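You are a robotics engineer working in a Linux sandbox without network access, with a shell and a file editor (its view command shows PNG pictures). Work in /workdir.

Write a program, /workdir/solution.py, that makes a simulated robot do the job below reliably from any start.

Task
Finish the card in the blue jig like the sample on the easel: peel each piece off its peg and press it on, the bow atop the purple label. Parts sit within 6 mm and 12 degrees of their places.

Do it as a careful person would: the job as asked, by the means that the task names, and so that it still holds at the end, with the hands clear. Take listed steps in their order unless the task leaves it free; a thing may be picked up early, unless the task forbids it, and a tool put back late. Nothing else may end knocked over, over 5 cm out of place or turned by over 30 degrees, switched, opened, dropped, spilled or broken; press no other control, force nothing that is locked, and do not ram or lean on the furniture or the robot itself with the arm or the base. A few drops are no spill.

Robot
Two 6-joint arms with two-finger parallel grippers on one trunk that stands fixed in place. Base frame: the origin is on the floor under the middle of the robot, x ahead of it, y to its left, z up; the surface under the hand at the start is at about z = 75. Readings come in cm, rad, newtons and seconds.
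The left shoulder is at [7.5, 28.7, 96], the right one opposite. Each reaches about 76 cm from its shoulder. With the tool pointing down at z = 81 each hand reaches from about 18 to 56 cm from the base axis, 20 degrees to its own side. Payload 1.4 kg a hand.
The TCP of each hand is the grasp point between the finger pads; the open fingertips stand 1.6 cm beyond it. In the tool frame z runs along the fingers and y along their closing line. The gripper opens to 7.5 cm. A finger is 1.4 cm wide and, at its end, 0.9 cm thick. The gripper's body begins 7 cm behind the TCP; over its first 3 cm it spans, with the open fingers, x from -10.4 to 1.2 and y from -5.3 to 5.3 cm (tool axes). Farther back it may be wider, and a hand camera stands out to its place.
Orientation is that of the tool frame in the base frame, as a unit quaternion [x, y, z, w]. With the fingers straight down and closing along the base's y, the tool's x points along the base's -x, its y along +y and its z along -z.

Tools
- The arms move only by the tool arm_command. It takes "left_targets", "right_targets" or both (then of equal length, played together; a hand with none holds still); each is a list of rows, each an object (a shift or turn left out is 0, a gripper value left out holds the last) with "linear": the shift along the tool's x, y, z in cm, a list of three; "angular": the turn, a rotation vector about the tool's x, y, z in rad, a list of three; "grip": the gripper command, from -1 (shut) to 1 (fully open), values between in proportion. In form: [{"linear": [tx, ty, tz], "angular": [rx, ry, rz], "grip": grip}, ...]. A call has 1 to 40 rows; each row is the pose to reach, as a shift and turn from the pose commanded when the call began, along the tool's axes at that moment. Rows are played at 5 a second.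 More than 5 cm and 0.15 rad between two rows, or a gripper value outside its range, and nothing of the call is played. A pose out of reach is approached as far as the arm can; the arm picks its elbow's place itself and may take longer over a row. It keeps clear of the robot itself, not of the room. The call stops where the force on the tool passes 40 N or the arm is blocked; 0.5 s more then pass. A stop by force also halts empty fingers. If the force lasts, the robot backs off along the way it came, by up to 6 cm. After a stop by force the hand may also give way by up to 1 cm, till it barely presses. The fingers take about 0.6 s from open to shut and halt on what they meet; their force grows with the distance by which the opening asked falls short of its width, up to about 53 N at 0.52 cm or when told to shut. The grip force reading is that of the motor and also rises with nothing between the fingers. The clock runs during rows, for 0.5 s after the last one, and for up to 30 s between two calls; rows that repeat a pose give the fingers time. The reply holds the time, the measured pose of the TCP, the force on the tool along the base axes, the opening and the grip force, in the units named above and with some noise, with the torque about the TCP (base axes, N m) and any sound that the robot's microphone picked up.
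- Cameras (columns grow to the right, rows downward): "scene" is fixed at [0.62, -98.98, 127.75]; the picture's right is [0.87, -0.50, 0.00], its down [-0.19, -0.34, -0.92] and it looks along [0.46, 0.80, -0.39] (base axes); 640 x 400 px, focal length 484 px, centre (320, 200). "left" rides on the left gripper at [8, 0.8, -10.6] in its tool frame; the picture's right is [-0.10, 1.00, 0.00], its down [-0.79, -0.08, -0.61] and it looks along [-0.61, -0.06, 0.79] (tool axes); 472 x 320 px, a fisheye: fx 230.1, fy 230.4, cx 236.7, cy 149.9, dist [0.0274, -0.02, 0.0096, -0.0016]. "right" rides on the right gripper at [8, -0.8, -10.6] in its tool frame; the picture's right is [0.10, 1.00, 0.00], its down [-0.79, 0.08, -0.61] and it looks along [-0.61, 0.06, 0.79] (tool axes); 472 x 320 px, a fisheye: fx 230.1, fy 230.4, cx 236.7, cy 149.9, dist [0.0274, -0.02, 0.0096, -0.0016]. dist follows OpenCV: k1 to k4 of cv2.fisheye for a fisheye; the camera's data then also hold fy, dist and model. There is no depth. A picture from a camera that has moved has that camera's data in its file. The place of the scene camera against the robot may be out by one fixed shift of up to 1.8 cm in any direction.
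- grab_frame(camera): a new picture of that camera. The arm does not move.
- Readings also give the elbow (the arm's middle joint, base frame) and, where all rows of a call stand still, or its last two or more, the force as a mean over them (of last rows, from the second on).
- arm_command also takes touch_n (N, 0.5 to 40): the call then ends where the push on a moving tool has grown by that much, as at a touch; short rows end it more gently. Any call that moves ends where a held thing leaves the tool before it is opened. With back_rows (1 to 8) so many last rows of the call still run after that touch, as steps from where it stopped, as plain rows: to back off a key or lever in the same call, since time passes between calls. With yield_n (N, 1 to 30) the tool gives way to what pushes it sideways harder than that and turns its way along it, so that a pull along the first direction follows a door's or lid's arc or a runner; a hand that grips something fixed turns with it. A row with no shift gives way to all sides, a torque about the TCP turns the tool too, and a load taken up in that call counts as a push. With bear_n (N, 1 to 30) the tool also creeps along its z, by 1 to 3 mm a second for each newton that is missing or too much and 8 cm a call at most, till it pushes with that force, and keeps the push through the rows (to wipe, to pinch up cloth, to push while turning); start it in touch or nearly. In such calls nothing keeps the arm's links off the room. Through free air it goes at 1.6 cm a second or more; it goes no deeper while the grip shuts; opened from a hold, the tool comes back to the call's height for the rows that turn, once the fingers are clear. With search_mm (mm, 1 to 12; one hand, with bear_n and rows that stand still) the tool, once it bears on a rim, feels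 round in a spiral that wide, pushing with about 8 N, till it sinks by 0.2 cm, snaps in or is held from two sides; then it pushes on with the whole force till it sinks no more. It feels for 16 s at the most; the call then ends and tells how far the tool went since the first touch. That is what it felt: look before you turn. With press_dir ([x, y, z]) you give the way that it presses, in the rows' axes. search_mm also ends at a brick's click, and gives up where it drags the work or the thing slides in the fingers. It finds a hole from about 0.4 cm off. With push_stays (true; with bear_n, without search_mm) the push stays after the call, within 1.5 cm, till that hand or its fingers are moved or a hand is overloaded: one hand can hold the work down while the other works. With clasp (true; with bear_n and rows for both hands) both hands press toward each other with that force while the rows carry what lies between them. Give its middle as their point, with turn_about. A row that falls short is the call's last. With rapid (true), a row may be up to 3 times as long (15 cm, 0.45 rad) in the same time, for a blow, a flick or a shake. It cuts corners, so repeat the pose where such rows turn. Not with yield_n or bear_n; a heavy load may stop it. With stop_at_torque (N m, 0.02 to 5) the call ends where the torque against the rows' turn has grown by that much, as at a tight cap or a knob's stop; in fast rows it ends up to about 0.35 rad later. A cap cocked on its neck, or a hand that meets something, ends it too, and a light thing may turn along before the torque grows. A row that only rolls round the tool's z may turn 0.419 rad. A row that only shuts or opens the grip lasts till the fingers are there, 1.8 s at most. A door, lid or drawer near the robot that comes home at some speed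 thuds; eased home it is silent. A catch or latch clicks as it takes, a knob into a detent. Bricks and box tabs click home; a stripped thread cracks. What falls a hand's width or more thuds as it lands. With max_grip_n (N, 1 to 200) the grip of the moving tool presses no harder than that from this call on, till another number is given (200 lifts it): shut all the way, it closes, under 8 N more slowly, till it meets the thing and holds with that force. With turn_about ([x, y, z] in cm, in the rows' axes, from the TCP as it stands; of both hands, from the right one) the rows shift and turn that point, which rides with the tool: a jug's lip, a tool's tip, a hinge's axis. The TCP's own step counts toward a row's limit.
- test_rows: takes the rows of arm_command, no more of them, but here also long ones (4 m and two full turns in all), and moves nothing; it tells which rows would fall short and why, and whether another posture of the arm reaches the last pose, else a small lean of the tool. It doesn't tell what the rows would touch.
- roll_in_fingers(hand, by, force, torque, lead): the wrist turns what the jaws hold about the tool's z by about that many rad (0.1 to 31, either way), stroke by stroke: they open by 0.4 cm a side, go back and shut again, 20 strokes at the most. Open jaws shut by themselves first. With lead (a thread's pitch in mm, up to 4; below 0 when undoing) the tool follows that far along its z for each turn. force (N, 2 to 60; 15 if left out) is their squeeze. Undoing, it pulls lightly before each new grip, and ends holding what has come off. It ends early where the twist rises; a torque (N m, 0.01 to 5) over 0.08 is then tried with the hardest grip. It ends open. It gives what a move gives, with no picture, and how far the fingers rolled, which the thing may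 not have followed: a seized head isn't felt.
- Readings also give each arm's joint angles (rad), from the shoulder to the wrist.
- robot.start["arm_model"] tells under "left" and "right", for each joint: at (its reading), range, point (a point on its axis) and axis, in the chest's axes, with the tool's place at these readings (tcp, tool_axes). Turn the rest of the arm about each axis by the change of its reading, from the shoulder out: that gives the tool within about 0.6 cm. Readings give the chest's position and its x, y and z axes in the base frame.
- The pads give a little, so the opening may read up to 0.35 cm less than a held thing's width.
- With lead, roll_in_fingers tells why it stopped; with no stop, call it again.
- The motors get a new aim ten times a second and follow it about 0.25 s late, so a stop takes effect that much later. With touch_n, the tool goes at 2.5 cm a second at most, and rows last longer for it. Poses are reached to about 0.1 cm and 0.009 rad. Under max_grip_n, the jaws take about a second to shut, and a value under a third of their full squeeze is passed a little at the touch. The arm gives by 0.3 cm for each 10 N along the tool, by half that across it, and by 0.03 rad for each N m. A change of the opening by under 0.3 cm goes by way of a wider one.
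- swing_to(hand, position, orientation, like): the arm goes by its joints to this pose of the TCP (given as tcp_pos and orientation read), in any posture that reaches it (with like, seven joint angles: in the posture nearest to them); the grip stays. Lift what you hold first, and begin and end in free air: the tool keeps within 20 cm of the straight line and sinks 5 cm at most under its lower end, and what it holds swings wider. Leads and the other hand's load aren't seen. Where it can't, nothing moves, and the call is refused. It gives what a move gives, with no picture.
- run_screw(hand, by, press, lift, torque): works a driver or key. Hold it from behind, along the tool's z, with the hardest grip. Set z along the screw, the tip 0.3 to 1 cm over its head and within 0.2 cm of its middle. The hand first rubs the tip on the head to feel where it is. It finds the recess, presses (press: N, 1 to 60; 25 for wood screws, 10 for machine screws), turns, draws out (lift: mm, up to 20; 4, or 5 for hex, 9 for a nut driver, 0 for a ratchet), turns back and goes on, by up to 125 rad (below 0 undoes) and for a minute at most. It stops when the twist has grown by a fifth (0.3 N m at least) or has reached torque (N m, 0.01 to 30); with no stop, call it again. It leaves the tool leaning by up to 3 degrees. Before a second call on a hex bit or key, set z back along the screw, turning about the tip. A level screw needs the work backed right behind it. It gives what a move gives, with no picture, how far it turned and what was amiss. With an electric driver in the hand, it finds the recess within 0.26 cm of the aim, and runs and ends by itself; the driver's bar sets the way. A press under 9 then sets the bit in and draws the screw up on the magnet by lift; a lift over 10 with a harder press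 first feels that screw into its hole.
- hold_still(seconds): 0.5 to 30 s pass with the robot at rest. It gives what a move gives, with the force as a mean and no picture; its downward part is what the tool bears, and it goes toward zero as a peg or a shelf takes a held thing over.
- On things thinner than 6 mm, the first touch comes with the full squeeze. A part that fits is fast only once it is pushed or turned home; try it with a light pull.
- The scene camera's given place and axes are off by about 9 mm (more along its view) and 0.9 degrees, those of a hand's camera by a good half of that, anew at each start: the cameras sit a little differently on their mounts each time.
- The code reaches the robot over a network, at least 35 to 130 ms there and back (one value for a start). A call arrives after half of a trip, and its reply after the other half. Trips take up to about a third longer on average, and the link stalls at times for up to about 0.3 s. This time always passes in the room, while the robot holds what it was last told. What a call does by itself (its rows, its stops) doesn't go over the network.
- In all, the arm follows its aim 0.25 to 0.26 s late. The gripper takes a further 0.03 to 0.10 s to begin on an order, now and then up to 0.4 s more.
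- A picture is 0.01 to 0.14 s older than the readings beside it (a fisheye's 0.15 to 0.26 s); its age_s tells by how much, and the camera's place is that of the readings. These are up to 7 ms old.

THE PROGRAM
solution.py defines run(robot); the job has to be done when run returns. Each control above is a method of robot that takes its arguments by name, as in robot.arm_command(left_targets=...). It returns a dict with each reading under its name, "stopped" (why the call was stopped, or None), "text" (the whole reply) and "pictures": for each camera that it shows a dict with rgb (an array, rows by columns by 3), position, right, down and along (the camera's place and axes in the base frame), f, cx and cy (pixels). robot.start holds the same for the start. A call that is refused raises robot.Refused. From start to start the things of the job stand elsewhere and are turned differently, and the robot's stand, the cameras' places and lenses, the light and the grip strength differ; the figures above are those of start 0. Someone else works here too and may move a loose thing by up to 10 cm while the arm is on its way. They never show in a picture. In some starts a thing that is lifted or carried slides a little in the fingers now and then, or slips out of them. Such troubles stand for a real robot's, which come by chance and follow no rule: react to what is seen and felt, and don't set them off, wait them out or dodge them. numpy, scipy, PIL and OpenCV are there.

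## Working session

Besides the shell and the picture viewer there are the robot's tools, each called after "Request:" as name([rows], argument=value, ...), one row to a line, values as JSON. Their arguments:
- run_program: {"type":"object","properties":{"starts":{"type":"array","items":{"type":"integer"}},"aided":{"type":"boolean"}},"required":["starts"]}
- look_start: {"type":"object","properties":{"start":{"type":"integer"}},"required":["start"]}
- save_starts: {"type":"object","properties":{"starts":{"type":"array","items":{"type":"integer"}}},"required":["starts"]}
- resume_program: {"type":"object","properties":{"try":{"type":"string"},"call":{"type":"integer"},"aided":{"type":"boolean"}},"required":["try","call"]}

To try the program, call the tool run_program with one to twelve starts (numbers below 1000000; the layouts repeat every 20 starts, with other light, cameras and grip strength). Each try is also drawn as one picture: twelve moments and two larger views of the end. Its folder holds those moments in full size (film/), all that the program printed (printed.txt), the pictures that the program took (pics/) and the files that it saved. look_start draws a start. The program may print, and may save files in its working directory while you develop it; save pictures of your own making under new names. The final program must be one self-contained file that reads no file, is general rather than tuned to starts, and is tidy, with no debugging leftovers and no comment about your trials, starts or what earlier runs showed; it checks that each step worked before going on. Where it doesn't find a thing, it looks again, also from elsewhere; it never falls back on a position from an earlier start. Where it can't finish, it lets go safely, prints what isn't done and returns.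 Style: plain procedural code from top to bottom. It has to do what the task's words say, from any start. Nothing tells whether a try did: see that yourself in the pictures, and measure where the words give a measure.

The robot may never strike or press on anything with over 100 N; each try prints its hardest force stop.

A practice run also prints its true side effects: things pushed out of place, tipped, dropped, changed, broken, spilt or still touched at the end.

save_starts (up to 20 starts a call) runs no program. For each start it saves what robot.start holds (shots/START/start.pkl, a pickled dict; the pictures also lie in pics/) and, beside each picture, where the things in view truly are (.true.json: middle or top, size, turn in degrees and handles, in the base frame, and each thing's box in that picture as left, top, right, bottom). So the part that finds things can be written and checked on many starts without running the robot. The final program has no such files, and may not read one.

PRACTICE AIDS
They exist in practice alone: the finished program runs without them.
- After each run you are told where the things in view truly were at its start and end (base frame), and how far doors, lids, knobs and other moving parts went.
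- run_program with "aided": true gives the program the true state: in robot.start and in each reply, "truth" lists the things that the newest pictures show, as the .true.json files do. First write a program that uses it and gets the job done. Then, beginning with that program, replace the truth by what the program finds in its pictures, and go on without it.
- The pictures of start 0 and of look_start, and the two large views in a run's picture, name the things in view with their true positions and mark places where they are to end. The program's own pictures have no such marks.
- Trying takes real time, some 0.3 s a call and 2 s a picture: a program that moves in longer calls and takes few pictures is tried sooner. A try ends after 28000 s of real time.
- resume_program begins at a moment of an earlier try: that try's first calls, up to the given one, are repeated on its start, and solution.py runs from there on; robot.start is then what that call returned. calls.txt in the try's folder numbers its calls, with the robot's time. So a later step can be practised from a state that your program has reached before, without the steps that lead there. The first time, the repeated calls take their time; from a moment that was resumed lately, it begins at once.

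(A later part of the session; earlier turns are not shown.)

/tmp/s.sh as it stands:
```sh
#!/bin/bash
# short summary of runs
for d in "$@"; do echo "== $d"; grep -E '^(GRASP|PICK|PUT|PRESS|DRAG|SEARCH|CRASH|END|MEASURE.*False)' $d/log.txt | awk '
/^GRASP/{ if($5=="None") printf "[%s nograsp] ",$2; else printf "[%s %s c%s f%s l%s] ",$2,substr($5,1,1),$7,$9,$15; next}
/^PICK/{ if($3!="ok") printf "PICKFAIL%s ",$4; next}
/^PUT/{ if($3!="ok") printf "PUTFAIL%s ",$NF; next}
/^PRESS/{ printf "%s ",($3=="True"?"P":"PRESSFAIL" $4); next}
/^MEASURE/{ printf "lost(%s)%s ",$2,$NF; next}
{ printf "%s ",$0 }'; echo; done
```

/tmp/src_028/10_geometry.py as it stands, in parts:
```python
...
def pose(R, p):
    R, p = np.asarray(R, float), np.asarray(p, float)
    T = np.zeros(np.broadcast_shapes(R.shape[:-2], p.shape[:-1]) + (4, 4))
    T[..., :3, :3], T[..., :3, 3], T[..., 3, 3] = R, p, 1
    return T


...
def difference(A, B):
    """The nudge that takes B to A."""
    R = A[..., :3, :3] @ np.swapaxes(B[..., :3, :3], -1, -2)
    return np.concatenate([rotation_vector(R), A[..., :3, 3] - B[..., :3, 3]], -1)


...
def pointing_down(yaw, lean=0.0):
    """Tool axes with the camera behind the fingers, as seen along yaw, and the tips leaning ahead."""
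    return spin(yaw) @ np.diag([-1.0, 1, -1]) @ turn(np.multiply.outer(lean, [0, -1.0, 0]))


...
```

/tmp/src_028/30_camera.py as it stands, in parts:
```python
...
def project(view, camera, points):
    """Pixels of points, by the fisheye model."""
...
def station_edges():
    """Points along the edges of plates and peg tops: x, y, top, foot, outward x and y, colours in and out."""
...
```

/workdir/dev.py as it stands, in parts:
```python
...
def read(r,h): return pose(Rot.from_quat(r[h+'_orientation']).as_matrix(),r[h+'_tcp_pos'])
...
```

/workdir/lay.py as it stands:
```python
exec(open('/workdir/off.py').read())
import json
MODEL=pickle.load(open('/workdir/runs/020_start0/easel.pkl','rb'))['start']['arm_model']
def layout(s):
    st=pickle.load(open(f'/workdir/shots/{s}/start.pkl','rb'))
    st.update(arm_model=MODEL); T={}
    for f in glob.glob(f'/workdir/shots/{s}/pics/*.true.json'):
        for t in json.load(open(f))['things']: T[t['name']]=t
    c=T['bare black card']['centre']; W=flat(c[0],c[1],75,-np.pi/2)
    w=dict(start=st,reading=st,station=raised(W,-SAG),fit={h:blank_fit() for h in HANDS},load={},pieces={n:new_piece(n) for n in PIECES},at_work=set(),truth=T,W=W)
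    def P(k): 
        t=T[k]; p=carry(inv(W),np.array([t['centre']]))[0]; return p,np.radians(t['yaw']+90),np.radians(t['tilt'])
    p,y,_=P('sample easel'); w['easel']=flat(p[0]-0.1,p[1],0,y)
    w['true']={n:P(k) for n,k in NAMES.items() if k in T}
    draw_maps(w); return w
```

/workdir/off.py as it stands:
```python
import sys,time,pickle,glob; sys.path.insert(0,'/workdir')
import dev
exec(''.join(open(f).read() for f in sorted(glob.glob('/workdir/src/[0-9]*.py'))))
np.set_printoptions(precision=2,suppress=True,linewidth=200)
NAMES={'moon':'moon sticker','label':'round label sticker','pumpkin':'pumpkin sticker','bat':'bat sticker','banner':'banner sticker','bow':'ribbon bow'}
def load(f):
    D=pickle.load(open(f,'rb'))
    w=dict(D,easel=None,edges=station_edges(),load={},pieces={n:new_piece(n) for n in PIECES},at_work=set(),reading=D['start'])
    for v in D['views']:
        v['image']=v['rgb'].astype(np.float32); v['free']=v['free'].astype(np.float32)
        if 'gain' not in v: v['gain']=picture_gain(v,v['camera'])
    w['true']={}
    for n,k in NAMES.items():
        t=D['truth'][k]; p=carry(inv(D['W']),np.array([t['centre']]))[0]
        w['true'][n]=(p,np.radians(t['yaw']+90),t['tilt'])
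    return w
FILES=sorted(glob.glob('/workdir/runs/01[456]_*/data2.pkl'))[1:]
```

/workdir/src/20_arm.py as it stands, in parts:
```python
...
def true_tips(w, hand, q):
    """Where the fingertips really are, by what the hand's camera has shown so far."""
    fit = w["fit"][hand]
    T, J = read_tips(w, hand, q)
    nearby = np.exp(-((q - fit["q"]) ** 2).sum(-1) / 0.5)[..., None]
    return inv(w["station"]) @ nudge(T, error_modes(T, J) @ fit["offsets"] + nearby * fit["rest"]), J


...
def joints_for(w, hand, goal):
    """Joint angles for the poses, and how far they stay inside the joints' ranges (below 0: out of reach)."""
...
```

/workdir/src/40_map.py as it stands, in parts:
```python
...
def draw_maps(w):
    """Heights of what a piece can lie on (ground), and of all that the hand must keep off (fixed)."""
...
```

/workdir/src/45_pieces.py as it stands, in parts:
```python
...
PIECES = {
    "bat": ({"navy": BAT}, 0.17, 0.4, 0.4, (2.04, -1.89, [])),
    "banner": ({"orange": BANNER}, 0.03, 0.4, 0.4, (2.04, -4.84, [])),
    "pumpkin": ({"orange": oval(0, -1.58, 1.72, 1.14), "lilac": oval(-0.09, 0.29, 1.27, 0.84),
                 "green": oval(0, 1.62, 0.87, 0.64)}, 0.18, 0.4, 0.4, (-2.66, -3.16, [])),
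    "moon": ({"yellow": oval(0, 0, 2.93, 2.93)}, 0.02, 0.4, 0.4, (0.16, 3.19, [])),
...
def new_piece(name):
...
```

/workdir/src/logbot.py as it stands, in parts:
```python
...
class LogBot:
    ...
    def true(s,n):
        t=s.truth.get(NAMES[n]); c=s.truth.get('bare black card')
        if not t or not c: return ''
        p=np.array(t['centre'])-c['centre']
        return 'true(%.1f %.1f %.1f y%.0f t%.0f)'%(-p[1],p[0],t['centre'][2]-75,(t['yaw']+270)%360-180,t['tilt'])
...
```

Request:
run_program(starts=[1,4,5,6], aided=true)

```text
start 1: the program ran to its end; ended at 1107 s after 629 calls; force stops 0; side effects: none; picture: runs/034_start1/film.png
truly, at the start (base frame, cm): moon sticker middle [24.1, 7.1, 75.9], turned 30.0 degrees; round label sticker middle [21.0, -0.7, 75.2], turned -123.0 degrees; pumpkin sticker middle [33.6, -19.8, 75.2], turned 93.0 degrees; bat sticker middle [22.1, -8.0, 75.6], turned 9.0 degrees; banner sticker middle [44.7, -1.6, 75.2], turned 118.0 degrees; ribbon bow middle [24.7, -18.1, 75.4], turned 125.0 degrees; bare black card middle [31.5, 16.0, 75.7], turned -90.0 degrees; glue stick cap middle [50.0, 14.5, 82.8], turned 90.0 degrees; sample easel middle [33.3, 32.9, 82.5], turned -80.0 degrees; glue stick middle [50.0, 14.5, 79.0], turned 90.0 degrees; punch lever middle [57.8, -3.5, 80.4], turned to -0.0 degrees (shut 0.0, open 17.0); circle punch middle [58.0, -3.5, 77.3], turned 90.0 degrees; tablet middle [61.5, -32.4, 75.8], turned 90.0 degrees; burnisher middle [68.0, -17.1, 75.2], turned 90.0 degrees; purple card strip middle [62.0, 5.5, 75.0], turned 93.0 degrees; button dish middle [70.5, -6.0, 76.2], turned 90.0 degrees
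truly, at the end (base frame, cm): moon sticker middle [34.7, 15.8, 76.0], turned -10.0 degrees; round label sticker middle [34.3, 15.5, 76.4], turned -88.0 degrees; pumpkin sticker middle [28.3, 18.8, 76.0], turned -89.0 degrees; bat sticker middle [29.6, 14.0, 76.0], turned -92.0 degrees; banner sticker middle [26.4, 13.9, 76.0], turned -89.0 degrees; ribbon bow middle [35.1, 15.5, 77.0], turned 84.0 degrees; sample easel middle [33.3, 32.9, 82.5], turned -80.0 degrees; bare black card middle [31.5, 16.0, 75.7], turned -90.0 degrees; glue stick cap middle [50.0, 14.5, 82.8], turned 90.0 degrees; glue stick middle [50.0, 14.5, 79.0], turned 90.0 degrees; tablet middle [61.5, -32.4, 75.8], turned 90.0 degrees; bare acrylic block middle [64.9, -52.1, 75.9], turned 130.0 degrees
truly, parts that move: punch lever turns from 0 (shut) to 17 (open) degrees: -0 at the start, -0 to -0 on the way, -0 at the end; press crank turns from 0 (shut) to 1440 (open) degrees: 0 at the start, 0 to 0 on the way, 0 at the end; steel roller turns from -10 (shut) to 1100 (open) degrees: 0 at the start, 0 to 0 on the way, 0 at the end; tablet power key slides from 0 (shut) to 2 (open) mm: -0 at the start, -0 to -0 on the way, -0 at the end
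All six pieces are pressed on in their places.

start 4: the program ran to its end; ended at 781 s after 419 calls; force stops 0; side effects: none; picture: runs/034_start4/film.png
truly, at the start (base frame, cm): moon sticker middle [37.4, 6.5, 75.9], turned 126.0 degrees; round label sticker middle [23.3, -19.9, 75.2], turned -171.0 degrees; pumpkin sticker middle [40.9, -13.3, 75.6], turned 159.0 degrees; bat sticker middle [38.8, -0.7, 75.8], turned 179.0 degrees; banner sticker middle [22.5, 1.1, 75.5], turned -102.0 degrees; ribbon bow middle [25.7, -10.4, 76.0], turned 62.0 degrees; bare black card middle [31.5, 16.0, 75.7], turned -90.0 degrees; glue stick cap middle [50.0, 14.5, 82.8], turned 90.0 degrees; punch lever middle [57.8, -3.5, 80.4], turned to -0.0 degrees (shut 0.0, open 17.0); circle punch middle [58.0, -3.5, 77.3], turned 90.0 degrees; glue stick middle [50.0, 14.5, 79.0], turned 90.0 degrees; sample easel middle [32.4, 36.1, 82.5], turned -97.0 degrees; purple card strip middle [62.0, 5.5, 75.0], turned 93.0 degrees; tablet middle [61.5, -32.4, 75.8], turned 90.0 degrees; burnisher middle [68.0, -17.0, 75.2], turned 90.0 degrees; button dish middle [70.5, -6.0, 76.2], turned 90.0 degrees
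truly, at the end (base frame, cm): moon sticker middle [34.6, 15.9, 76.0], turned 167.0 degrees; round label sticker middle [34.3, 15.5, 76.4], turned -92.0 degrees; pumpkin sticker middle [28.1, 18.6, 76.0], turned -92.0 degrees; bat sticker middle [29.5, 14.0, 76.0], turned -91.0 degrees; banner sticker middle [26.5, 14.2, 76.0], turned -90.0 degrees; ribbon bow middle [35.4, 15.5, 77.0], turned -92.0 degrees; sample easel middle [32.4, 36.1, 82.5], turned -97.0 degrees; bare black card middle [31.4, 16.1, 75.7], turned -90.0 degrees; glue stick cap middle [50.0, 14.5, 82.8], turned 90.0 degrees; glue stick middle [50.0, 14.5, 79.0], turned 90.0 degrees; tablet middle [61.5, -32.4, 75.8], turned 90.0 degrees; bare acrylic block middle [64.9, -52.1, 75.9], turned 130.0 degrees
truly, parts that move: punch lever turns from 0 (shut) to 17 (open) degrees: -0 at the start, -0 to -0 on the way, -0 at the end; press crank turns from 0 (shut) to 1440 (open) degrees: 0 at the start, 0 to 0 on the way, 0 at the end; tablet power key slides from 0 (shut) to 2 (open) mm: -0 at the start, -0 to -0 on the way, -0 at the end; steel roller turns from -10 (shut) to 1100 (open) degrees: 0 at the start, 0 to 0 on the way, 0 at the end
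All six pieces are pressed on in their places.

start 5: the program ran to its end; ended at 1140 s after 627 calls; force stops 13, the hardest at 61 N; side effects: none; picture: runs/034_start5/film.png
truly, at the start (base frame, cm): moon sticker middle [52.3, -9.3, 75.5], turned 25.0 degrees; round label sticker middle [42.3, -13.5, 75.8], turned -176.0 degrees; pumpkin sticker middle [54.7, -23.3, 75.2], turned 123.0 degrees; bat sticker middle [32.0, -21.6, 75.5], turned -97.0 degrees; banner sticker middle [41.8, 1.5, 76.0], turned -34.0 degrees; ribbon bow middle [44.3, -26.2, 76.0], turned 74.0 degrees; bare black card middle [41.5, 6.0, 75.7], turned -90.0 degrees; sample easel middle [51.3, 23.9, 82.5], turned -124.0 degrees; glue stick cap middle [60.0, 4.5, 82.8], turned 90.0 degrees; punch lever middle [67.8, -13.5, 80.4], turned to -0.0 degrees (shut 0.0, open 17.0); circle punch middle [68.0, -13.5, 77.3], turned 90.0 degrees; glue stick middle [60.0, 4.5, 79.0], turned 90.0 degrees
truly, at the end (base frame, cm): moon sticker middle [44.3, 5.9, 76.0], turned 70.0 degrees; round label sticker middle [44.3, 5.7, 76.4], turned -90.0 degrees; pumpkin sticker middle [38.3, 8.6, 76.0], turned -91.0 degrees; bat sticker middle [39.4, 4.1, 76.0], turned -90.0 degrees; banner sticker middle [36.5, 3.8, 76.0], turned -92.0 degrees; ribbon bow middle [45.0, 5.3, 77.0], turned -84.0 degrees; sample easel middle [51.3, 23.9, 82.5], turned -124.0 degrees; bare black card middle [41.5, 6.0, 75.7], turned -90.0 degrees
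truly, parts that move: punch lever turns from 0 (shut) to 17 (open) degrees: -0 at the start, -0 to -0 on the way, -0 at the end; press crank turns from 0 (shut) to 1440 (open) degrees: 0 at the start, 0 to 0 on the way, 0 at the end; steel roller turns from -10 (shut) to 1100 (open) degrees: 0 at the start, 0 to 0 on the way, 0 at the end; tablet power key slides from 0 (shut) to 2 (open) mm: -0 at the start, -0 to -0 on the way, -0 at the end
All six pieces are pressed on in their places.

start 6: the program ran to its end; ended at 752 s after 420 calls; force stops 0; side effects: none; picture: runs/034_start6/film.png
truly, at the start (base frame, cm): moon sticker middle [45.1, -6.4, 75.2], turned 82.0 degrees; round label sticker middle [43.4, -25.0, 75.2], turned 114.0 degrees; pumpkin sticker middle [27.9, -28.1, 75.6], turned -13.0 degrees; bat sticker middle [21.6, -1.7, 75.7], turned -152.0 degrees; banner sticker middle [35.7, -5.9, 75.8], turned -171.0 degrees; ribbon bow middle [30.8, -15.9, 76.0], turned -66.0 degrees; bare black card middle [31.5, 6.0, 75.7], turned -90.0 degrees; sample easel middle [28.6, 25.0, 82.5], turned -93.0 degrees; glue stick cap middle [50.0, 4.5, 82.8], turned 90.0 degrees; glue stick middle [50.0, 4.5, 79.0], turned 90.0 degrees; punch lever middle [57.8, -13.5, 80.4], turned to -0.0 degrees (shut 0.0, open 17.0); circle punch middle [58.0, -13.5, 77.3], turned 90.0 degrees; tablet middle [61.5, -42.4, 75.8], turned 90.0 degrees; purple card strip middle [62.0, -4.5, 75.0], turned 93.0 degrees; burnisher middle [68.0, -27.1, 75.2], turned 90.0 degrees
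truly, at the end (base frame, cm): moon sticker middle [34.6, 5.7, 76.0], turned -38.0 degrees; round label sticker middle [34.3, 5.5, 76.4], turned -91.0 degrees; pumpkin sticker middle [28.2, 8.5, 76.0], turned -87.0 degrees; bat sticker middle [29.8, 3.9, 76.0], turned -92.0 degrees; banner sticker middle [26.8, 3.8, 76.0], turned -90.0 degrees; ribbon bow middle [35.1, 5.6, 77.0], turned -93.0 degrees; sample easel middle [28.5, 25.2, 82.5], turned -93.0 degrees; tablet middle [61.5, -42.4, 75.8], turned 90.0 degrees; bare black card middle [31.5, 6.0, 75.7], turned -90.0 degrees; punch lever middle [57.8, -13.5, 80.4], turned to -0.0 degrees (shut 0.0, open 17.0); circle punch middle [58.0, -13.5, 77.3], turned 90.0 degrees; glue stick cap middle [50.0, 4.5, 82.8], turned 90.0 degrees; glue stick middle [50.0, 4.5, 79.0], turned 90.0 degrees; burnisher middle [68.0, -27.1, 75.2], turned 90.0 degrees
truly, parts that move: punch lever turns from 0 (shut) to 17 (open) degrees: -0 at the start, -0 to -0 on the way, -0 at the end; press crank turns from 0 (shut) to 1440 (open) degrees: 0 at the start, 0 to 0 on the way, 0 at the end; tablet power key slides from 0 (shut) to 2 (open) mm: -0 at the start, -0 to -0 on the way, -0 at the end; steel roller turns from -10 (shut) to 1100 (open) degrees: 0 at the start, 0 to 0 on the way, 0 at the end
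All six pieces are pressed on in their places.
```

```bash
cd /workdir; /tmp/s.sh runs/034_*; grep -nE 'bow' runs/034_start1/log.txt | cut -c1-170 | tail -42
```

```text
== runs/034_start1
SEARCH ['bat', 'banner', 'pumpkin', 'moon', 'label', 'bow'] [bat l c1.4 f1 l0] [bat l c0.6 f1 l0] P [banner l c1.5 f1 l0] P [pumpkin r c6.7 f0 l0] [pumpkin l c1.3 f1 l0] P [moon l c1.0 f1 l0] P [label l c0.7 f1 l0] [label l c0.7 f1 l0] P lost(bow)#397 [bow r c6.6 f0 l9] PICKFAIL#420 [bow r c10.5 f0 l9] PICKFAIL#442 [bow l c6.5 f1 l11] PICKFAIL#466 [bow r c5.7 f0 l0] [bow l c1.8 f1 l10] PICKFAIL#526 lost(bow)#532 [bow l c0.8 f1 l0] P P P P END calls 629 t 1106.5 real 915 
== runs/034_start4
SEARCH ['bat', 'banner', 'pumpkin', 'moon', 'label', 'bow'] [bat l c0.7 f1 l0] P [banner l c2.8 f1 l0] P [pumpkin r c7.8 f1 l19] P [moon l c0.7 f1 l0] P [label r c6.5 f1 l-19] P [bow r c6.0 f0 l10] [bow l c0.2 f1 l0] P P P P END calls 419 t 780.7 real 638 
== runs/034_start5
SEARCH ['bat', 'banner', 'pumpkin', 'moon', 'label', 'bow'] [banner l c0.7 f1 l0] P [bat r c2.7 f1 l9] P [pumpkin r c3.5 f1 l9] P [moon r c2.5 f1 l9] P [label r c1.7 f1 l0] PUTFAIL#261 [label r c1.3 f1 l0] PUTFAIL#296 [label r c1.4 f1 l0] PUTFAIL#331 PUTFAIL#334 [label l c0.7 f1 l0] P [bow r c9.7 f1 l19] PICKFAIL#416 [bow r c10.3 f1 l19] PICKFAIL#435 [bow r c6.6 f1 l15] PICKFAIL#455 [bow r c10.2 f1 l19] PICKFAIL#477 [bow r c7.2 f1 l15] PICKFAIL#497 [bow r c8.2 f0 l0] [bow r c3.3 f1 l19] P P P P END calls 627 t 1140.0 real 921 
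== runs/034_start6
SEARCH ['bat', 'banner', 'pumpkin', 'moon', 'label', 'bow'] [bat r c1.6 f1 l0] P [banner l c1.1 f1 l0] [banner l c0.7 f1 l0] P [pumpkin r c4.7 f1 l0] P [moon r c0.8 f1 l0] P [label r c0.9 f1 l0] P [bow r c0.8 f1 l0] P P P P END calls 420 t 752.4 real 614 
531:PICK bow FAILED #442
534:   fit bow (34.07 -6.81 0.28 y-147 t0) [1.] [0.9]
537:   fit bow (34.07 -6.81 0.28 y-147 t0) [1.] [0.9]
540:   fit bow (34.04 -7.11 0.28 y-145 t0) [1.] [0.88]
543:MEASURE bow try 4 True (34.00 -6.95 0.28 y-149 t0) true(34.2 -6.8 0.4 y-145 t0) miss 35.17 149 #454
544:GRASP bow ready True left cost 6.5 final 1 fall 0.00 w 2.3/3.6 lean 11 (34.24 -6.85 0.19 y-159 t12)
549:   fit bow (34.12 -6.92 0.28 y-139 t0) [1.] [0.79]
552:   fit bow (34.12 -6.92 0.28 y-140 t0) [1.] [0.79]
559:PICK bow FAILED #466
563:   fit bow (34.05 -6.82 0.28 y-146 t0) [1.] [0.9]
566:   fit bow (34.05 -6.82 0.28 y-146 t0) [1.] [0.9]
570:MEASURE bow try 5 True (34.08 -6.82 0.28 y-147 t0) true(34.2 -6.8 0.4 y-145 t0) miss 35.21 147 #477
571:GRASP bow ready True right cost 5.7 final 0 fall 0.00 w 3.6/4.9 lean 0 (34.00 -6.97 0.12 y-27 t0)
575:   fit bow (34.06 -6.85 0.28 y-145 t0) [1.] [0.9]
578:   fit bow (34.05 -6.84 0.28 y-146 t0) [1.] [0.9]
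587:   fit bow (34.40 -7.40 2.48 y-152 t0) [0.72] [0.68]
589:PICK bow ok #491
593:   fit bow (18.61 2.15 2.90 y-105 t1) [0.69] [0.68]
597:   fit bow (18.27 1.85 1.95 y-100 t0) [0.65] [0.67]
603:PUT bow ok (17.91 2.02 0.87 y-90 t0) #500
608:   fit bow (18.59 3.05 0.88 y-122 t0) [1.] [0.93]
611:MEASURE bow try 6 True (18.60 3.03 0.88 y-122 t0) true(18.7 3.0 1.0 y-121 t0) miss 18.08 122 #508
612:GRASP bow ready True left cost 1.8 final 1 fall 0.00 w 3.4/4.7 lean 10 (18.96 2.81 1.04 y148 t10)
617:   fit bow (18.73 2.98 0.88 y-122 t0) [1.] [0.92]
620:   fit bow (18.74 2.96 0.88 y-121 t0) [1.] [0.92]
633:PICK bow FAILED #526
638:MEASURE bow try 7 False (22.82 0.67 0.88 y29 t0) true(22.9 0.7 1.0 y-153 t180)  #532
641:   fit bow (22.81 0.71 0.88 y27 t0) [1.] [0.94]
644:MEASURE bow try 8 True (22.79 0.67 0.88 y28 t0) true(22.9 0.7 1.0 y-153 t180) miss 22.47 28 #538
645:GRASP bow ready True left cost 0.8 final 1 fall 0.00 w 3.5/4.8 lean 0 (22.67 0.83 0.72 y-69 t0)
650:   fit bow (22.73 0.76 0.88 y27 t0) [1.] [0.92]
653:   fit bow (22.73 0.78 0.88 y28 t0) [1.] [0.91]
663:   fit bow (22.72 0.80 2.94 y27 t1) [0.8] [0.89]
665:PICK bow ok #554
669:   fit bow (0.72 3.98 3.99 y-1 t0) [0.8] [0.85]
673:   fit bow (0.52 3.72 3.00 y5 t0) [0.81] [0.84]
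680:PUT bow ok (0.57 3.82 1.80 y-0 t0) #564
685:   fit bow (0.46 3.68 1.88 y-5 t0) [1.] [0.92]
688:MEASURE bow try 9 True (0.47 3.71 1.88 y-7 t0) true(0.6 3.7 2.0 y174 t180) miss 0.15 7 #572
700:PRESS bow True #583
710:CHECK bow True (0.44 3.66 1.88 y-6 t0) true(0.5 3.7 2.0 y174 t180)
756:CHECK bow True (0.43 3.66 1.88 y-6 t0) true(0.5 3.6 2.0 y174 t180)
```

```bash
cd /workdir; grep -nE 'force|blocked|TRAVEL|reach|refus' runs/034_start5/log.txt | cut -c1-220 | head -40
```

```text
308:    #259 r n25 [-10.8   10.81  13.73] -> (1.54 3.63 1.14 y41 t4) F [-6 -5  7] gap 3.53 7.2 stopped in row 22 (right hand): the forc ['stops so far: 1, the hardest at 59 N', 'stopped in row 22 (right hand): the force 
309:    #260 r n17 [-1.24  4.89 11.94] -> (0.17 3.43 1.15 y45 t2) F [-5 -4  8] gap 3.53 6.9 stopped in row 14 (right hand): the forc ['stops so far: 2, the hardest at 59 N', 'stopped in row 14 (right hand): the force on 
310:    #261 r n16 [-0.09  5.77 11.97] -> (0.15 3.35 1.05 y45 t2) F [-5 -4 10] gap 3.53 6.8 stopped in row 13 (right hand): the forc ['stops so far: 3, the hardest at 59 N', 'stopped in row 13 (right hand): the force on 
311:  TRAVEL FAILED right (0.51 2.90 3.28 y45 t1)
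356:    #294 r n38 [-5.3   9.84 24.61] -> (4.80 6.15 0.84 y34 t6) F [-4 -4  4] gap 3.49 5.6 stopped in row 17 (right hand): the forc ['stops so far: 4, the hardest at 59 N', 'stopped in row 17 (right hand): the force on 
357:    #295 r n21 [-4.53 12.86 22.49] -> (2.50 3.29 0.87 y56 t8) F [-6 -5  2] gap 3.49 4.9 stopped in row 14 (right hand): the forc ['stops so far: 5, the hardest at 61 N', 'stopped in row 14 (right hand): the force on 
358:    #296 r n28 [-4.4   9.19 23.65] -> (0.28 4.36 0.42 y57 t5) F [-4 -3  1] gap 3.49 5.3 stopped in row 10 (right hand): the forc ['stops so far: 6, the hardest at 61 N', 'stopped in row 10 (right hand): the force on 
359:  TRAVEL FAILED right (0.56 2.92 3.27 y60 t1)
404:    #329 r n36 [-5.25  9.96 24.51] -> (4.29 6.00 0.81 y34 t5) F [2 2 4] gap 3.49 5.2 stopped in row 17 (right hand): the forc ['stops so far: 7, the hardest at 61 N', 'stopped in row 17 (right hand): the force on the
405:    #330 r n22 [-3.56 13.23 22.47] -> (2.11 3.37 1.34 y55 t7) F [ 2  4 12] gap 3.49 5.2 stopped in row 14 (right hand): the forc ['stops so far: 8, the hardest at 61 N', 'stopped in row 14 (right hand): the force on 
406:    #331 r n29 [-4.07  9.74 24.09] -> (0.64 3.82 1.20 y57 t5) F [-2  1 15] gap 3.49 6.3 stopped in row 13 (right hand): the forc ['stops so far: 9, the hardest at 61 N', 'stopped in row 13 (right hand): the force on 
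407:  TRAVEL FAILED right (0.54 2.90 3.25 y60 t1)
410:    #332 r n23 [ 7.55 18.18 -0.17] -> (0.96 3.95 1.16 y56 t7) F [-6 -4 12] gap 3.49 6.8 stopped in row 5 (right hand): the force ['stops so far: 10, the hardest at 61 N', 'stopped in row 5 (right hand): the force on 
411:    #333 r n20 [ 7.63 17.85  0.21] -> (1.07 3.93 1.35 y55 t8) F [ 1  4 12] gap 3.49 6.0 stopped in row 5 (right hand): the force ['stops so far: 11, the hardest at 61 N', 'stopped in row 5 (right hand): the force on 
412:    #334 r n39 [ 8.2  17.48  0.4 ] -> (1.19 4.07 1.23 y54 t10) F [ 1  6 10] gap 3.49 6.5 stopped in row 5 (right hand): the force ['stops so far: 12, the hardest at 61 N', 'stopped in row 5 (right hand): the force on
413:  TRAVEL FAILED right (19.71 0.62 2.56 y-28 t1)
415:    #335 r n24 [-0.69  0.55  4.35] -> (1.23 4.12 1.25 y54 t14) F [-2  6 14] gap 3.49 6.4 stopped in row 22 (right hand): the forc ['stops so far: 13, the hardest at 61 N', 'stopped in row 22 (right hand): the force o
```

```bash
cd /workdir; sed -n 296,322p runs/034_start5/log.txt | cut -c1-420; grep -n "259" runs/034_start5/calls.txt | head -3 | cut -c1-600
```

```text
    #252 r n2 [ 0.01 -0.    0.25] -> (19.54 0.82 1.36 y-41 t0) F [-2  0  2] gap 4.92 0.0  
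  hover (19.51 0.82 0.64 y-41 t0) (19.51 0.82 1.00 y-86 t0) true(19.5 0.8 0.8 y-86 t0)
    #253 r n6 [-0.01  0.01  0.82] -> (19.50 0.87 0.61 y-41 t0) F [ 0 -1  4] gap 4.92 0.2  
  touch -0.03
    #254 r n2 [-0.    0.   -0.11] -> (19.52 0.82 0.62 y-41 t0) F [1 1 2] gap 4.92 0.1  
    #255 r n2 [] max_g=7.5 -> (19.53 0.90 0.67 y-41 t0) F [-2  0  2] gap 3.53 6.4  
    #256 r n7 [-0.03  0.04 -2.2 ] -> (19.48 0.83 2.59 y-41 t0) F [ 1  1 -1] gap 3.53 7.5  
   look #258 r agree 377/162 (19.52 0.86 2.50 y-41 t0) rest [-0.02 -0.15 -0.07  0.02  0.06 -0.01]
   fit label (19.52 0.81 2.83 y-86 t1) [0.75] [0.96]
  held (0.03 0.07 -0.33 y45 t0) -> (0.04 0.04 -0.32 y45 t1) gap 3.53 at (19.52 0.81 2.83 y-86 t1) true(19.6 0.8 2.7 y-86 t0)
PICK label ok #258
  put to (0.56 2.90 1.60 y0 t0) fall 0.00
    #259 r n25 [-10.8   10.81  13.73] -> (1.54 3.63 1.14 y41 t4) F [-6 -5  7] gap 3.53 7.2 stopped in row 22 (right hand): the forc ['stops so far: 1, the hardest at 59 N', 'stopped in row 22 (right hand): the force on the tool passed its limit at 59 N (the readings are from after the stop); the commanded pose is now the measured 
    #260 r n17 [-1.24  4.89 11.94] -> (0.17 3.43 1.15 y45 t2) F [-5 -4  8] gap 3.53 6.9 stopped in row 14 (right hand): the forc ['stops so far: 2, the hardest at 59 N', 'stopped in row 14 (right hand): the force on the tool passed its limit at 55 N (the readings are from after the stop); the commanded pose is now the measured 
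    #261 r n16 [-0.09  5.77 11.97] -> (0.15 3.35 1.05 y45 t2) F [-5 -4 10] gap 3.53 6.8 stopped in row 13 (right hand): the forc ['stops so far: 3, the hardest at 59 N', 'stopped in row 13 (right hand): the force on the tool passed its limit at 54 N (the readings are from after the stop); the commanded pose is now the measured 
  TRAVEL FAILED right (0.51 2.90 3.28 y45 t1)
PUT label FAILED None #261
  put to (19.51 0.82 1.00 y-86 t0) fall 0.00
    #262 r n15 [11.89 15.81 -1.71] -> (19.76 0.51 1.91 y-41 t1) F [ 4  2 -2] gap 3.53 7.5  ['stops so far: 3, the hardest at 59 N']
   look #264 r agree 363/153 (19.85 0.58 1.98 y-41 t1) rest [-0.   -0.26 -0.12  0.09 -0.04  0.06]
   fit label (19.84 0.55 2.31 y-86 t2) [0.75] [0.96]
  held (0.04 0.04 -0.32 y45 t1) -> (0.02 0.04 -0.32 y45 t1) gap 3.53 at (19.84 0.55 2.31 y-86 t2) true(19.9 0.5 2.2 y-86 t0)
    #265 r n2 [-0.4  0.   0.3] -> (19.53 0.90 1.78 y-41 t1) F [-6 -3  2] gap 3.53 6.6  ['stops so far: 3, the hardest at 59 N']
   look #267 r agree 352/152 (19.56 0.94 1.78 y-41 t1) rest [-0.01 -0.21 -0.22  0.09 -0.07  0.05]
   fit label (19.55 0.89 2.09 y-86 t0) [0.76] [0.96]
  held (0.02 0.04 -0.32 y45 t1) -> (0.02 0.04 -0.32 y45 t1) gap 3.53 at (19.55 0.89 2.09 y-86 t0) true(19.6 0.9 2.0 y-86 t2)
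    #268 r n3 [0.03 0.08 0.55] -> (19.48 0.90 1.29 y-41 t1) F [0 0 2] gap 3.53 7.7  ['stops so far: 3, the hardest at 59 N']
259:259 469.1 s arm_command
```

```bash
cd /workdir; sed -n 486,530p runs/034_start1/log.txt | cut -c1-150;  sed -n 620,633p runs/034_start1/log.txt | cut -c1-150
```

```text
GRASP bow ready True right cost 6.6 final 0 fall 0.00 w 3.4/4.7 lean 9 (33.93 -6.98 0.58 y-54 t10)
    #405 r n11 [ 3.2  -4.96  1.49] -> (33.95 -6.98 3.71 y-54 t10) F [-2  0  1] gap 7.49 0.0  
    #406 r n2 [] max_g=200 -> (33.91 -6.93 3.74 y-54 t10) F [1 2 0] gap 4.68 0.2  
   look #408 r agree 278/152 (33.86 -6.90 3.77 y-54 t10) rest [-0.06 -0.17  0.23  0.01  0.04  0.04]
   fit bow (34.10 -6.97 0.46 y-146 t2) [1.] [0.88]
    #409 r n4 [ 0.39 -0.12  1.64] -> (34.20 -7.04 2.04 y-56 t10) F [-1  0  1] gap 4.68 0.0  
   look #411 r agree 200/114 (34.10 -6.96 2.02 y-56 t10) rest [ 0.07 -0.46  0.29  0.08  0.12  0.02]
   fit bow (34.08 -6.99 0.46 y-148 t2) [1.] [0.87]
    #412 r n3 [0.07 0.04 0.63] -> (33.94 -7.06 1.36 y-57 t10) F [-2 -2  0] gap 4.68 0.1  
    #413 r n2 [-0.01 -0.16  0.08] -> (34.02 -6.92 1.28 y-58 t10) F [-2  0  1] gap 4.68 0.0  
  hover (34.07 -6.97 0.59 y-57 t10) (34.08 -6.99 0.46 y-148 t2) true(34.2 -6.8 0.4 y-145 t0)
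    #414 r n5 [ 0.16 -0.02  0.77] -> (34.15 -6.89 0.56 y-58 t10) F [-1  1  2] gap 4.68 0.1  
    #415 r n3 [0.05 0.1  0.21] -> (34.02 -6.97 0.52 y-57 t10) F [ 2 -2 11] gap 4.68 0.1  
  touch -0.06
    #416 r n2 [-0.04 -0.   -0.33] -> (34.01 -6.86 0.66 y-57 t10) F [-1  0  1] gap 4.69 0.0  
    #417 r n2 [] max_g=7.5 -> (33.75 -7.04 0.79 y-57 t10) F [0 0 1] gap 1.8 6.3 stopped in row 1 (right hand): the held  ['stopped in row 1 (right han
    #418 r n2 [] max_g=200 -> (33.66 -7.20 0.71 y-58 t10) F [0 1 1] gap 2.59 0.0  
    #419 r n7 [-0.42  0.03 -3.16] -> (33.81 -7.13 3.85 y-57 t10) F [ 0  0 -2] gap 2.59 0.0  
    #420 r n2 [] max_g=200 -> (34.00 -7.01 3.86 y-57 t10) F [ 0  1 -1] gap 7.5 0.0  
PICK bow FAILED #420
    #421 r n12 [-6.35  0.95  1.42] -> (30.40 -2.63 3.04 y-60 t20) F [0 0 0] gap 7.5 0.0  
   look #423 r agree 261/112 (30.33 -2.48 2.88 y-60 t20) rest [ 0.   -0.07 -0.16  0.11  0.05 -0.13]
   fit bow (34.05 -6.81 0.28 y-146 t0) [1.] [0.86]
    #424 r n10 [ 3.33 -0.08 -0.47] -> (31.24 -4.56 4.97 y-60 t10) F [1 0 0] gap 7.5 0.1  
   look #426 r agree 391/207 (31.31 -4.59 5.01 y-60 t10) rest [ 0.09  0.02  0.03 -0.02 -0.06  0.03]
MEASURE bow try 3 True (34.08 -6.83 0.28 y-146 t0) true(34.2 -6.8 0.4 y-145 t0) miss 35.22 146 #426
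GRASP bow ready True right cost 10.5 final 0 fall 0.00 w 3.5/4.8 lean 9 (34.03 -6.85 0.51 y-49 t10)
    #427 r n6 [ 3.44 -1.38  0.84] -> (34.15 -6.77 3.78 y-49 t10) F [ 1  2 -2] gap 7.5 0.0  
    #428 r n2 [] max_g=200 -> (34.16 -6.80 3.73 y-49 t10) F [ 1  2 -1] gap 4.81 0.1  
   look #430 r agree 264/135 (34.08 -6.79 3.78 y-49 t10) rest [-0.15 -0.25  0.26  0.03  0.05  0.08]
   fit bow (34.06 -6.82 0.28 y-147 t0) [1.] [0.89]
    #431 r n4 [0.24 0.06 1.73] -> (33.98 -6.84 2.23 y-49 t10) F [-4 -2  0] gap 4.81 0.1  
   look #433 r agree 209/112 (34.02 -6.78 2.25 y-49 t10) rest [-0.18 -0.21  0.23 -0.01 -0.01  0.06]
   fit bow (34.07 -6.82 0.28 y-146 t0) [1.] [0.88]
    #434 r n3 [0.17 0.02 0.92] -> (33.98 -6.92 1.34 y-49 t10) F [1 0 1] gap 4.81 0.1  
  hover (34.02 -6.84 0.51 y-49 t10) (34.07 -6.82 0.28 y-146 t0) true(34.2 -6.8 0.4 y-145 t0)
    #435 r n6 [ 0.09 -0.1   0.91] -> (33.98 -6.83 0.46 y-49 t10) F [-1 -1 11] gap 4.8 0.0  
  touch -0.06
    #436 r n2 [-0.05  0.01 -0.33] -> (33.98 -6.87 0.57 y-50 t10) F [ 0 -1  1] gap 4.78 0.0  
    #437 r n2 [] max_g=7.5 -> (34.02 -6.83 0.68 y-50 t10) F [0 0 3] gap 3.12 3.3  
    #438 r n7 [-0.29  0.04 -2.17] -> (34.01 -6.79 0.99 y-50 t10) F [0 0 0] gap 2.29 0.1 stopped in row 3 (right hand): the held  ['stopped in row 3 (r
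   look #440 r agree 165/96 (34.04 -6.77 0.92 y-50 t10) rest [ 0.16 -0.11  0.28 -0.    0.05  0.01]
  held (0.09 -0.05 0.39 y96 t10) -> None gap 0.59 at None true(34.2 -6.8 0.4 y-145 t0)
    #441 r n7 [-0.43  0.06 -3.15] -> (34.06 -6.83 4.10 y-50 t10) F [ 0  0 -1] gap 0.0 14.3  
    #442 r n2 [] max_g=200 -> (34.10 -6.83 4.08 y-50 t10) F [-1  0  0] gap 7.5 0.0  
   fit bow (18.74 2.96 0.88 y-121 t0) [1.] [0.92]
    #517 l n2 [-0.02 -0.04  0.56] -> (19.07 2.73 1.94 y148 t10) F [0 0 1] gap 4.7 0.0  
    #518 l n2 [0.01 0.02 0.2 ] -> (19.18 2.69 1.73 y149 t10) F [0 0 1] gap 4.7 0.1  
  hover (19.10 2.74 1.04 y149 t10) (18.74 2.96 0.88 y-121 t0) true(18.7 3.0 1.0 y-121 t0)
    #519 l n5 [0.2  0.   0.77] -> (19.03 2.68 1.06 y149 t10) F [1 0 2] gap 4.69 0.1  
    #520 l n3 [0.01 0.08 0.27] -> (19.08 2.63 0.99 y149 t10) F [ 2 -2  7] gap 4.68 0.0  
  touch -0.05
    #521 l n2 [-0.03 -0.   -0.21] -> (19.12 2.66 1.04 y149 t10) F [0 0 4] gap 4.69 0.0  
    #522 l n2 [-0.02 -0.   -0.12] -> (19.12 2.66 1.04 y149 t10) F [ 1 -1  3] gap 4.69 0.0  
    #523 l n2 [-0.01 -0.   -0.1 ] -> (19.21 2.85 1.15 y149 t10) F [-3  4  1] gap 4.68 0.0  
    #524 l n2 [] max_g=7.5 -> (19.08 2.75 1.04 y149 t10) F [ 1 -1  0] gap 0.0 37.5  
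    #525 l n7 [-0.43  0.   -3.17] -> (19.10 2.76 4.09 y149 t10) F [ 0  0 -2] gap 0.0 38.3  
    #526 l n2 [] max_g=200 -> (19.14 2.91 4.25 y149 t10) F [ 0 -1 -1] gap 7.44 0.1  
PICK bow FAILED #526
```

```bash
cd /workdir; python - <<'EOF'
import glob,re,json,numpy as np
for f in sorted(glob.glob('shots/0/pics/*.true.json'))[:1]:
    for t in json.load(open(f))['things']:
        if 'bow' in t['name'] or 'label' in t['name']: print(t)
for f in sorted(glob.glob('runs/0[23]*/log.txt')):
    L=open(f).read().split('\n'); cur=None
    for i,l in enumerate(L):
        if l.startswith('GRASP'): cur=l if l.startswith('GRASP bow') and 'None' not in l else None; hov=None;clo=None
        if cur and l.startswith('  hover'): hov=l
        if cur and hov and 'max_g=' in l and '=200' not in l and clo is None: clo=l
        if cur and l.startswith('PICK') and clo and 'true' in hov:
            tr=[float(x) for x in re.findall(r'true\((\S+) (\S+) (\S+) y(\S+) t(\S+)\)',hov)[0]]
            tp=[float(x) for x in re.findall(r'-> \((\S+) (\S+) (\S+) y(\S+) t(\S+)\)',clo)[0]]
            g=re.findall(r'gap (\S+)',clo)[0]; lean=re.findall(r'lean (\S+)',cur); a=np.radians(tr[3]); d=np.array(tp[:2])-tr[:2]
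            print(f[5:16],'tip above underside %.2f'%(tp[2]-tr[2]+0.4),'low corner %.2f'%(tp[2]-tr[2]+0.4-0.72*np.sin(np.radians(tp[4]))),'lean',lean,'bowtilt %d'%tr[4],'rel yaw %d'%((tp[3]-tr[3]+90)%180-90),'off %.2f %.2f'%(d@[np.cos(a),np.sin(a)],d@[-np.sin(a),np.cos(a)]),'gap',g,l.split()[2])
EOF
```

```text
{'name': 'round label sticker', 'centre': [37.0, 6.2, 75.2], 'size': [3.6, 3.6, 0.4], 'yaw': -177.0, 'tilt': 0, 'foot_top_z': [75.0, 75.4], 'box': [233, 97, 252, 114]}
{'name': 'ribbon bow', 'centre': [40.5, -3.1, 75.4], 'size': [3.4, 2.0, 0.8], 'yaw': 134.0, 'tilt': 0, 'foot_top_z': [75.0, 75.8], 'box': [190, 117, 205, 131]}
028_start12 tip above underside 0.34 low corner -0.02 lean ['29'] bowtilt 0 rel yaw 89 off -0.13 0.78 gap 3.29 ok
028_start12 tip above underside -0.12 low corner -0.12 lean ['0'] bowtilt 0 rel yaw 89 off 0.09 0.26 gap 3.48 ok
028_start3/ tip above underside 0.09 low corner 0.09 lean ['0'] bowtilt 0 rel yaw -5 off -0.02 0.06 gap 1.15 ok
029_start0/ tip above underside 0.16 low corner 0.16 lean ['0'] bowtilt 0 rel yaw 75 off -0.00 0.28 gap 3.49 ok
033_start19 tip above underside 0.18 low corner 0.05 lean ['-9'] bowtilt 31 rel yaw -4 off -0.53 0.17 gap 1.75 ok
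033_start19 tip above underside 0.12 low corner 0.12 lean ['0'] bowtilt 0 rel yaw -2 off -0.00 -0.01 gap 0.8 FAILED
033_start19 tip above underside -0.01 low corner -0.04 lean ['0'] bowtilt 0 rel yaw -16 off -0.03 -0.01 gap 1.21 ok
033_start19 tip above underside 0.01 low corner -0.15 lean ['9'] bowtilt 0 rel yaw -88 off 0.14 0.92 gap 3.32 ok
033_start19 tip above underside -0.14 low corner -0.14 lean ['0'] bowtilt 0 rel yaw -90 off -0.05 0.19 gap 3.49 ok
033_start19 tip above underside 0.05 low corner 0.05 lean ['0'] bowtilt 0 rel yaw -89 off -0.00 0.24 gap 3.33 ok
033_start19 tip above underside 0.09 low corner -0.01 lean ['-7'] bowtilt 0 rel yaw 80 off -0.00 0.30 gap 3.44 ok
034_start1/ tip above underside 0.79 low corner 0.66 lean ['9'] bowtilt 0 rel yaw 88 off 0.51 -0.06 gap 1.8 FAILED
034_start1/ tip above underside 0.68 low corner 0.55 lean ['9'] bowtilt 0 rel yaw -85 off 0.16 -0.08 gap 3.12 FAILED
034_start1/ tip above underside -0.02 low corner -0.02 lean ['0'] bowtilt 0 rel yaw -61 off 0.27 -0.00 gap 2.0 ok
034_start1/ tip above underside 0.44 low corner 0.31 lean ['10'] bowtilt 0 rel yaw -90 off 0.02 0.45 gap 0.0 FAILED
034_start1/ tip above underside 0.08 low corner 0.08 lean ['0'] bowtilt 180 rel yaw 84 off -0.06 -0.35 gap 3.36 ok
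034_start4/ tip above underside 0.23 low corner 0.10 lean ['10'] bowtilt 0 rel yaw 89 off -0.15 0.10 gap 3.34 ok
034_start4/ tip above underside 0.06 low corner 0.06 lean ['0'] bowtilt 0 rel yaw -89 off 0.07 0.16 gap 3.33 ok
034_start5/ tip above underside 0.28 low corner 0.03 lean ['19'] bowtilt 0 rel yaw 8 off -0.34 -0.02 gap 0.8 FAILED
034_start5/ tip above underside 0.17 low corner -0.08 lean ['19'] bowtilt 0 rel yaw 2 off -0.49 0.12 gap 0.75 FAILED
034_start5/ tip above underside 0.19 low corner -0.01 lean ['15'] bowtilt 0 rel yaw 21 off -0.38 -0.07 gap 0.75 FAILED
034_start5/ tip above underside 0.38 low corner 0.13 lean ['19'] bowtilt 0 rel yaw 2 off -0.37 -0.00 gap 0.83 FAILED
034_start5/ tip above underside 0.26 low corner 0.05 lean ['15'] bowtilt 0 rel yaw 22 off -0.77 -0.30 gap 0.94 FAILED
034_start5/ tip above underside -0.09 low corner -0.09 lean ['0'] bowtilt 0 rel yaw -85 off 0.11 0.42 gap 3.35 ok
034_start5/ tip above underside 0.32 low corner 0.07 lean ['19'] bowtilt 0 rel yaw 82 off 0.02 0.86 gap 3.42 ok
034_start6/ tip above underside -0.02 low corner -0.02 lean ['0'] bowtilt 0 rel yaw 83 off -0.04 0.30 gap 3.41 ok
```

```bash
cd /workdir; cat > /tmp/t3.py <<'EOF'
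exec(open('/workdir/lay.py').read())
D=pickle.load(open('runs/034_start5/views.pkl','rb'))
w=dict(D,edges=station_edges(),load={},pieces={n:new_piece(n) for n in PIECES},at_work=set(),reading=D['start'])
draw_maps(w)
print(np.array(w['start']['arm_model']['right']['range']).T, w['start']['arm_model']['right']['at'])
for yaw in (40,45,50,60):
  for z in (1.28,3.28):
    T=pose(pointing_down(np.radians(yaw+180)),[0.51,2.9,z]); q,room=joints_for(w,'right',T); print(yaw,z,q,room,difference(true_tips(w,'right',q)[0],T))
EOF
python /tmp/t3.py
```

```text
[[-2.58 -1.54  0.    0.03 -1.54  0.03 -2.06]
 [ 3.02  2.06  0.    3.05  1.54  3.11  2.06]] [0.33231, 0.30788, 0.0, 1.51948, 1.31109, 1.57289, 0.33091]
40 1.28 [ 0.83  1.26  0.    0.63  1.23  1.55 -1.46] 0.14753676291888912 [-0. -0. -0. -0.  0. -0.]
40 3.28 [ 0.83  1.59  0.    0.03  1.54  1.55 -1.46] -1.0 [-0.03 -0.03 -0.    0.08 -0.07 -4.01]
45 1.28 [ 0.83  1.22  0.    0.7   1.19  1.55 -1.55] 0.21824887986535962 [-0. -0. -0. -0.  0. -0.]
45 3.28 [ 0.83  1.21  0.    0.66  1.26  1.55 -1.55] 0.17086551908017228 [-0. -0. -0. -0.  0. -0.]
50 1.28 [ 0.83  1.19  0.    0.76  1.16  1.55 -1.64] 0.2797456343374021 [-0. -0. -0. -0.  0. -0.]
50 3.28 [ 0.83  1.17  0.    0.72  1.22  1.55 -1.64] 0.23796957033897054 [-0. -0. -0. -0.  0. -0.]
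60 1.28 [ 0.83  1.14  0.    0.87  1.11  1.55 -1.81] 0.18738615233499206 [-0. -0.  0.  0. -0.  0.]
60 3.28 [ 0.83  1.12  0.    0.83  1.17  1.55 -1.81] 0.18739231282576246 [ 0.  0.  0.  0. -0.  0.]
```

```bash
cd /workdir; cat > /tmp/crop.py <<'EOF'
# usage: crop.py RUN n:x,y,z ...   enlarged crops round a point
exec(open('/workdir/off.py').read())
out=[]
for a in sys.argv[1:]:
    r,n,p=a.split(':'); D=pickle.load(open(f'/workdir/runs/{r}/views.pkl','rb'))
    v=min(D['views'],key=lambda v:abs(v['n']-int(n))); u=project(v,v['camera'],np.array(eval(p),float)).astype(int)
    im=cv2.copyMakeBorder(v['rgb'][...,::-1],45,45,45,45,0)[u[1]:u[1]+90,u[0]:u[0]+90]; im=cv2.resize(im,(360,360),interpolation=cv2.INTER_CUBIC); cv2.putText(im,str(v['n']),(5,20),0,0.6,(0,0,255),2); out.append(im)
while len(out)%4: out.append(0*out[0])
cv2.imwrite('/tmp/v.png',np.vstack([np.hstack(out[i:i+4]) for i in range(0,len(out),4)]))
EOF
python /tmp/crop.py 034_start1:505:18.6,3,1 034_start1:515:18.6,3,1 034_start1:535:22.8,0.7,1 034_start1:545:22.8,0.7,1 034_start1:569:0.5,3.7,2 034_start1:572:0.5,3.7,2 034_start4:366:0.5,3.7,2 034_start4:416:0.5,3.7,2
```

```text
(no output)
```

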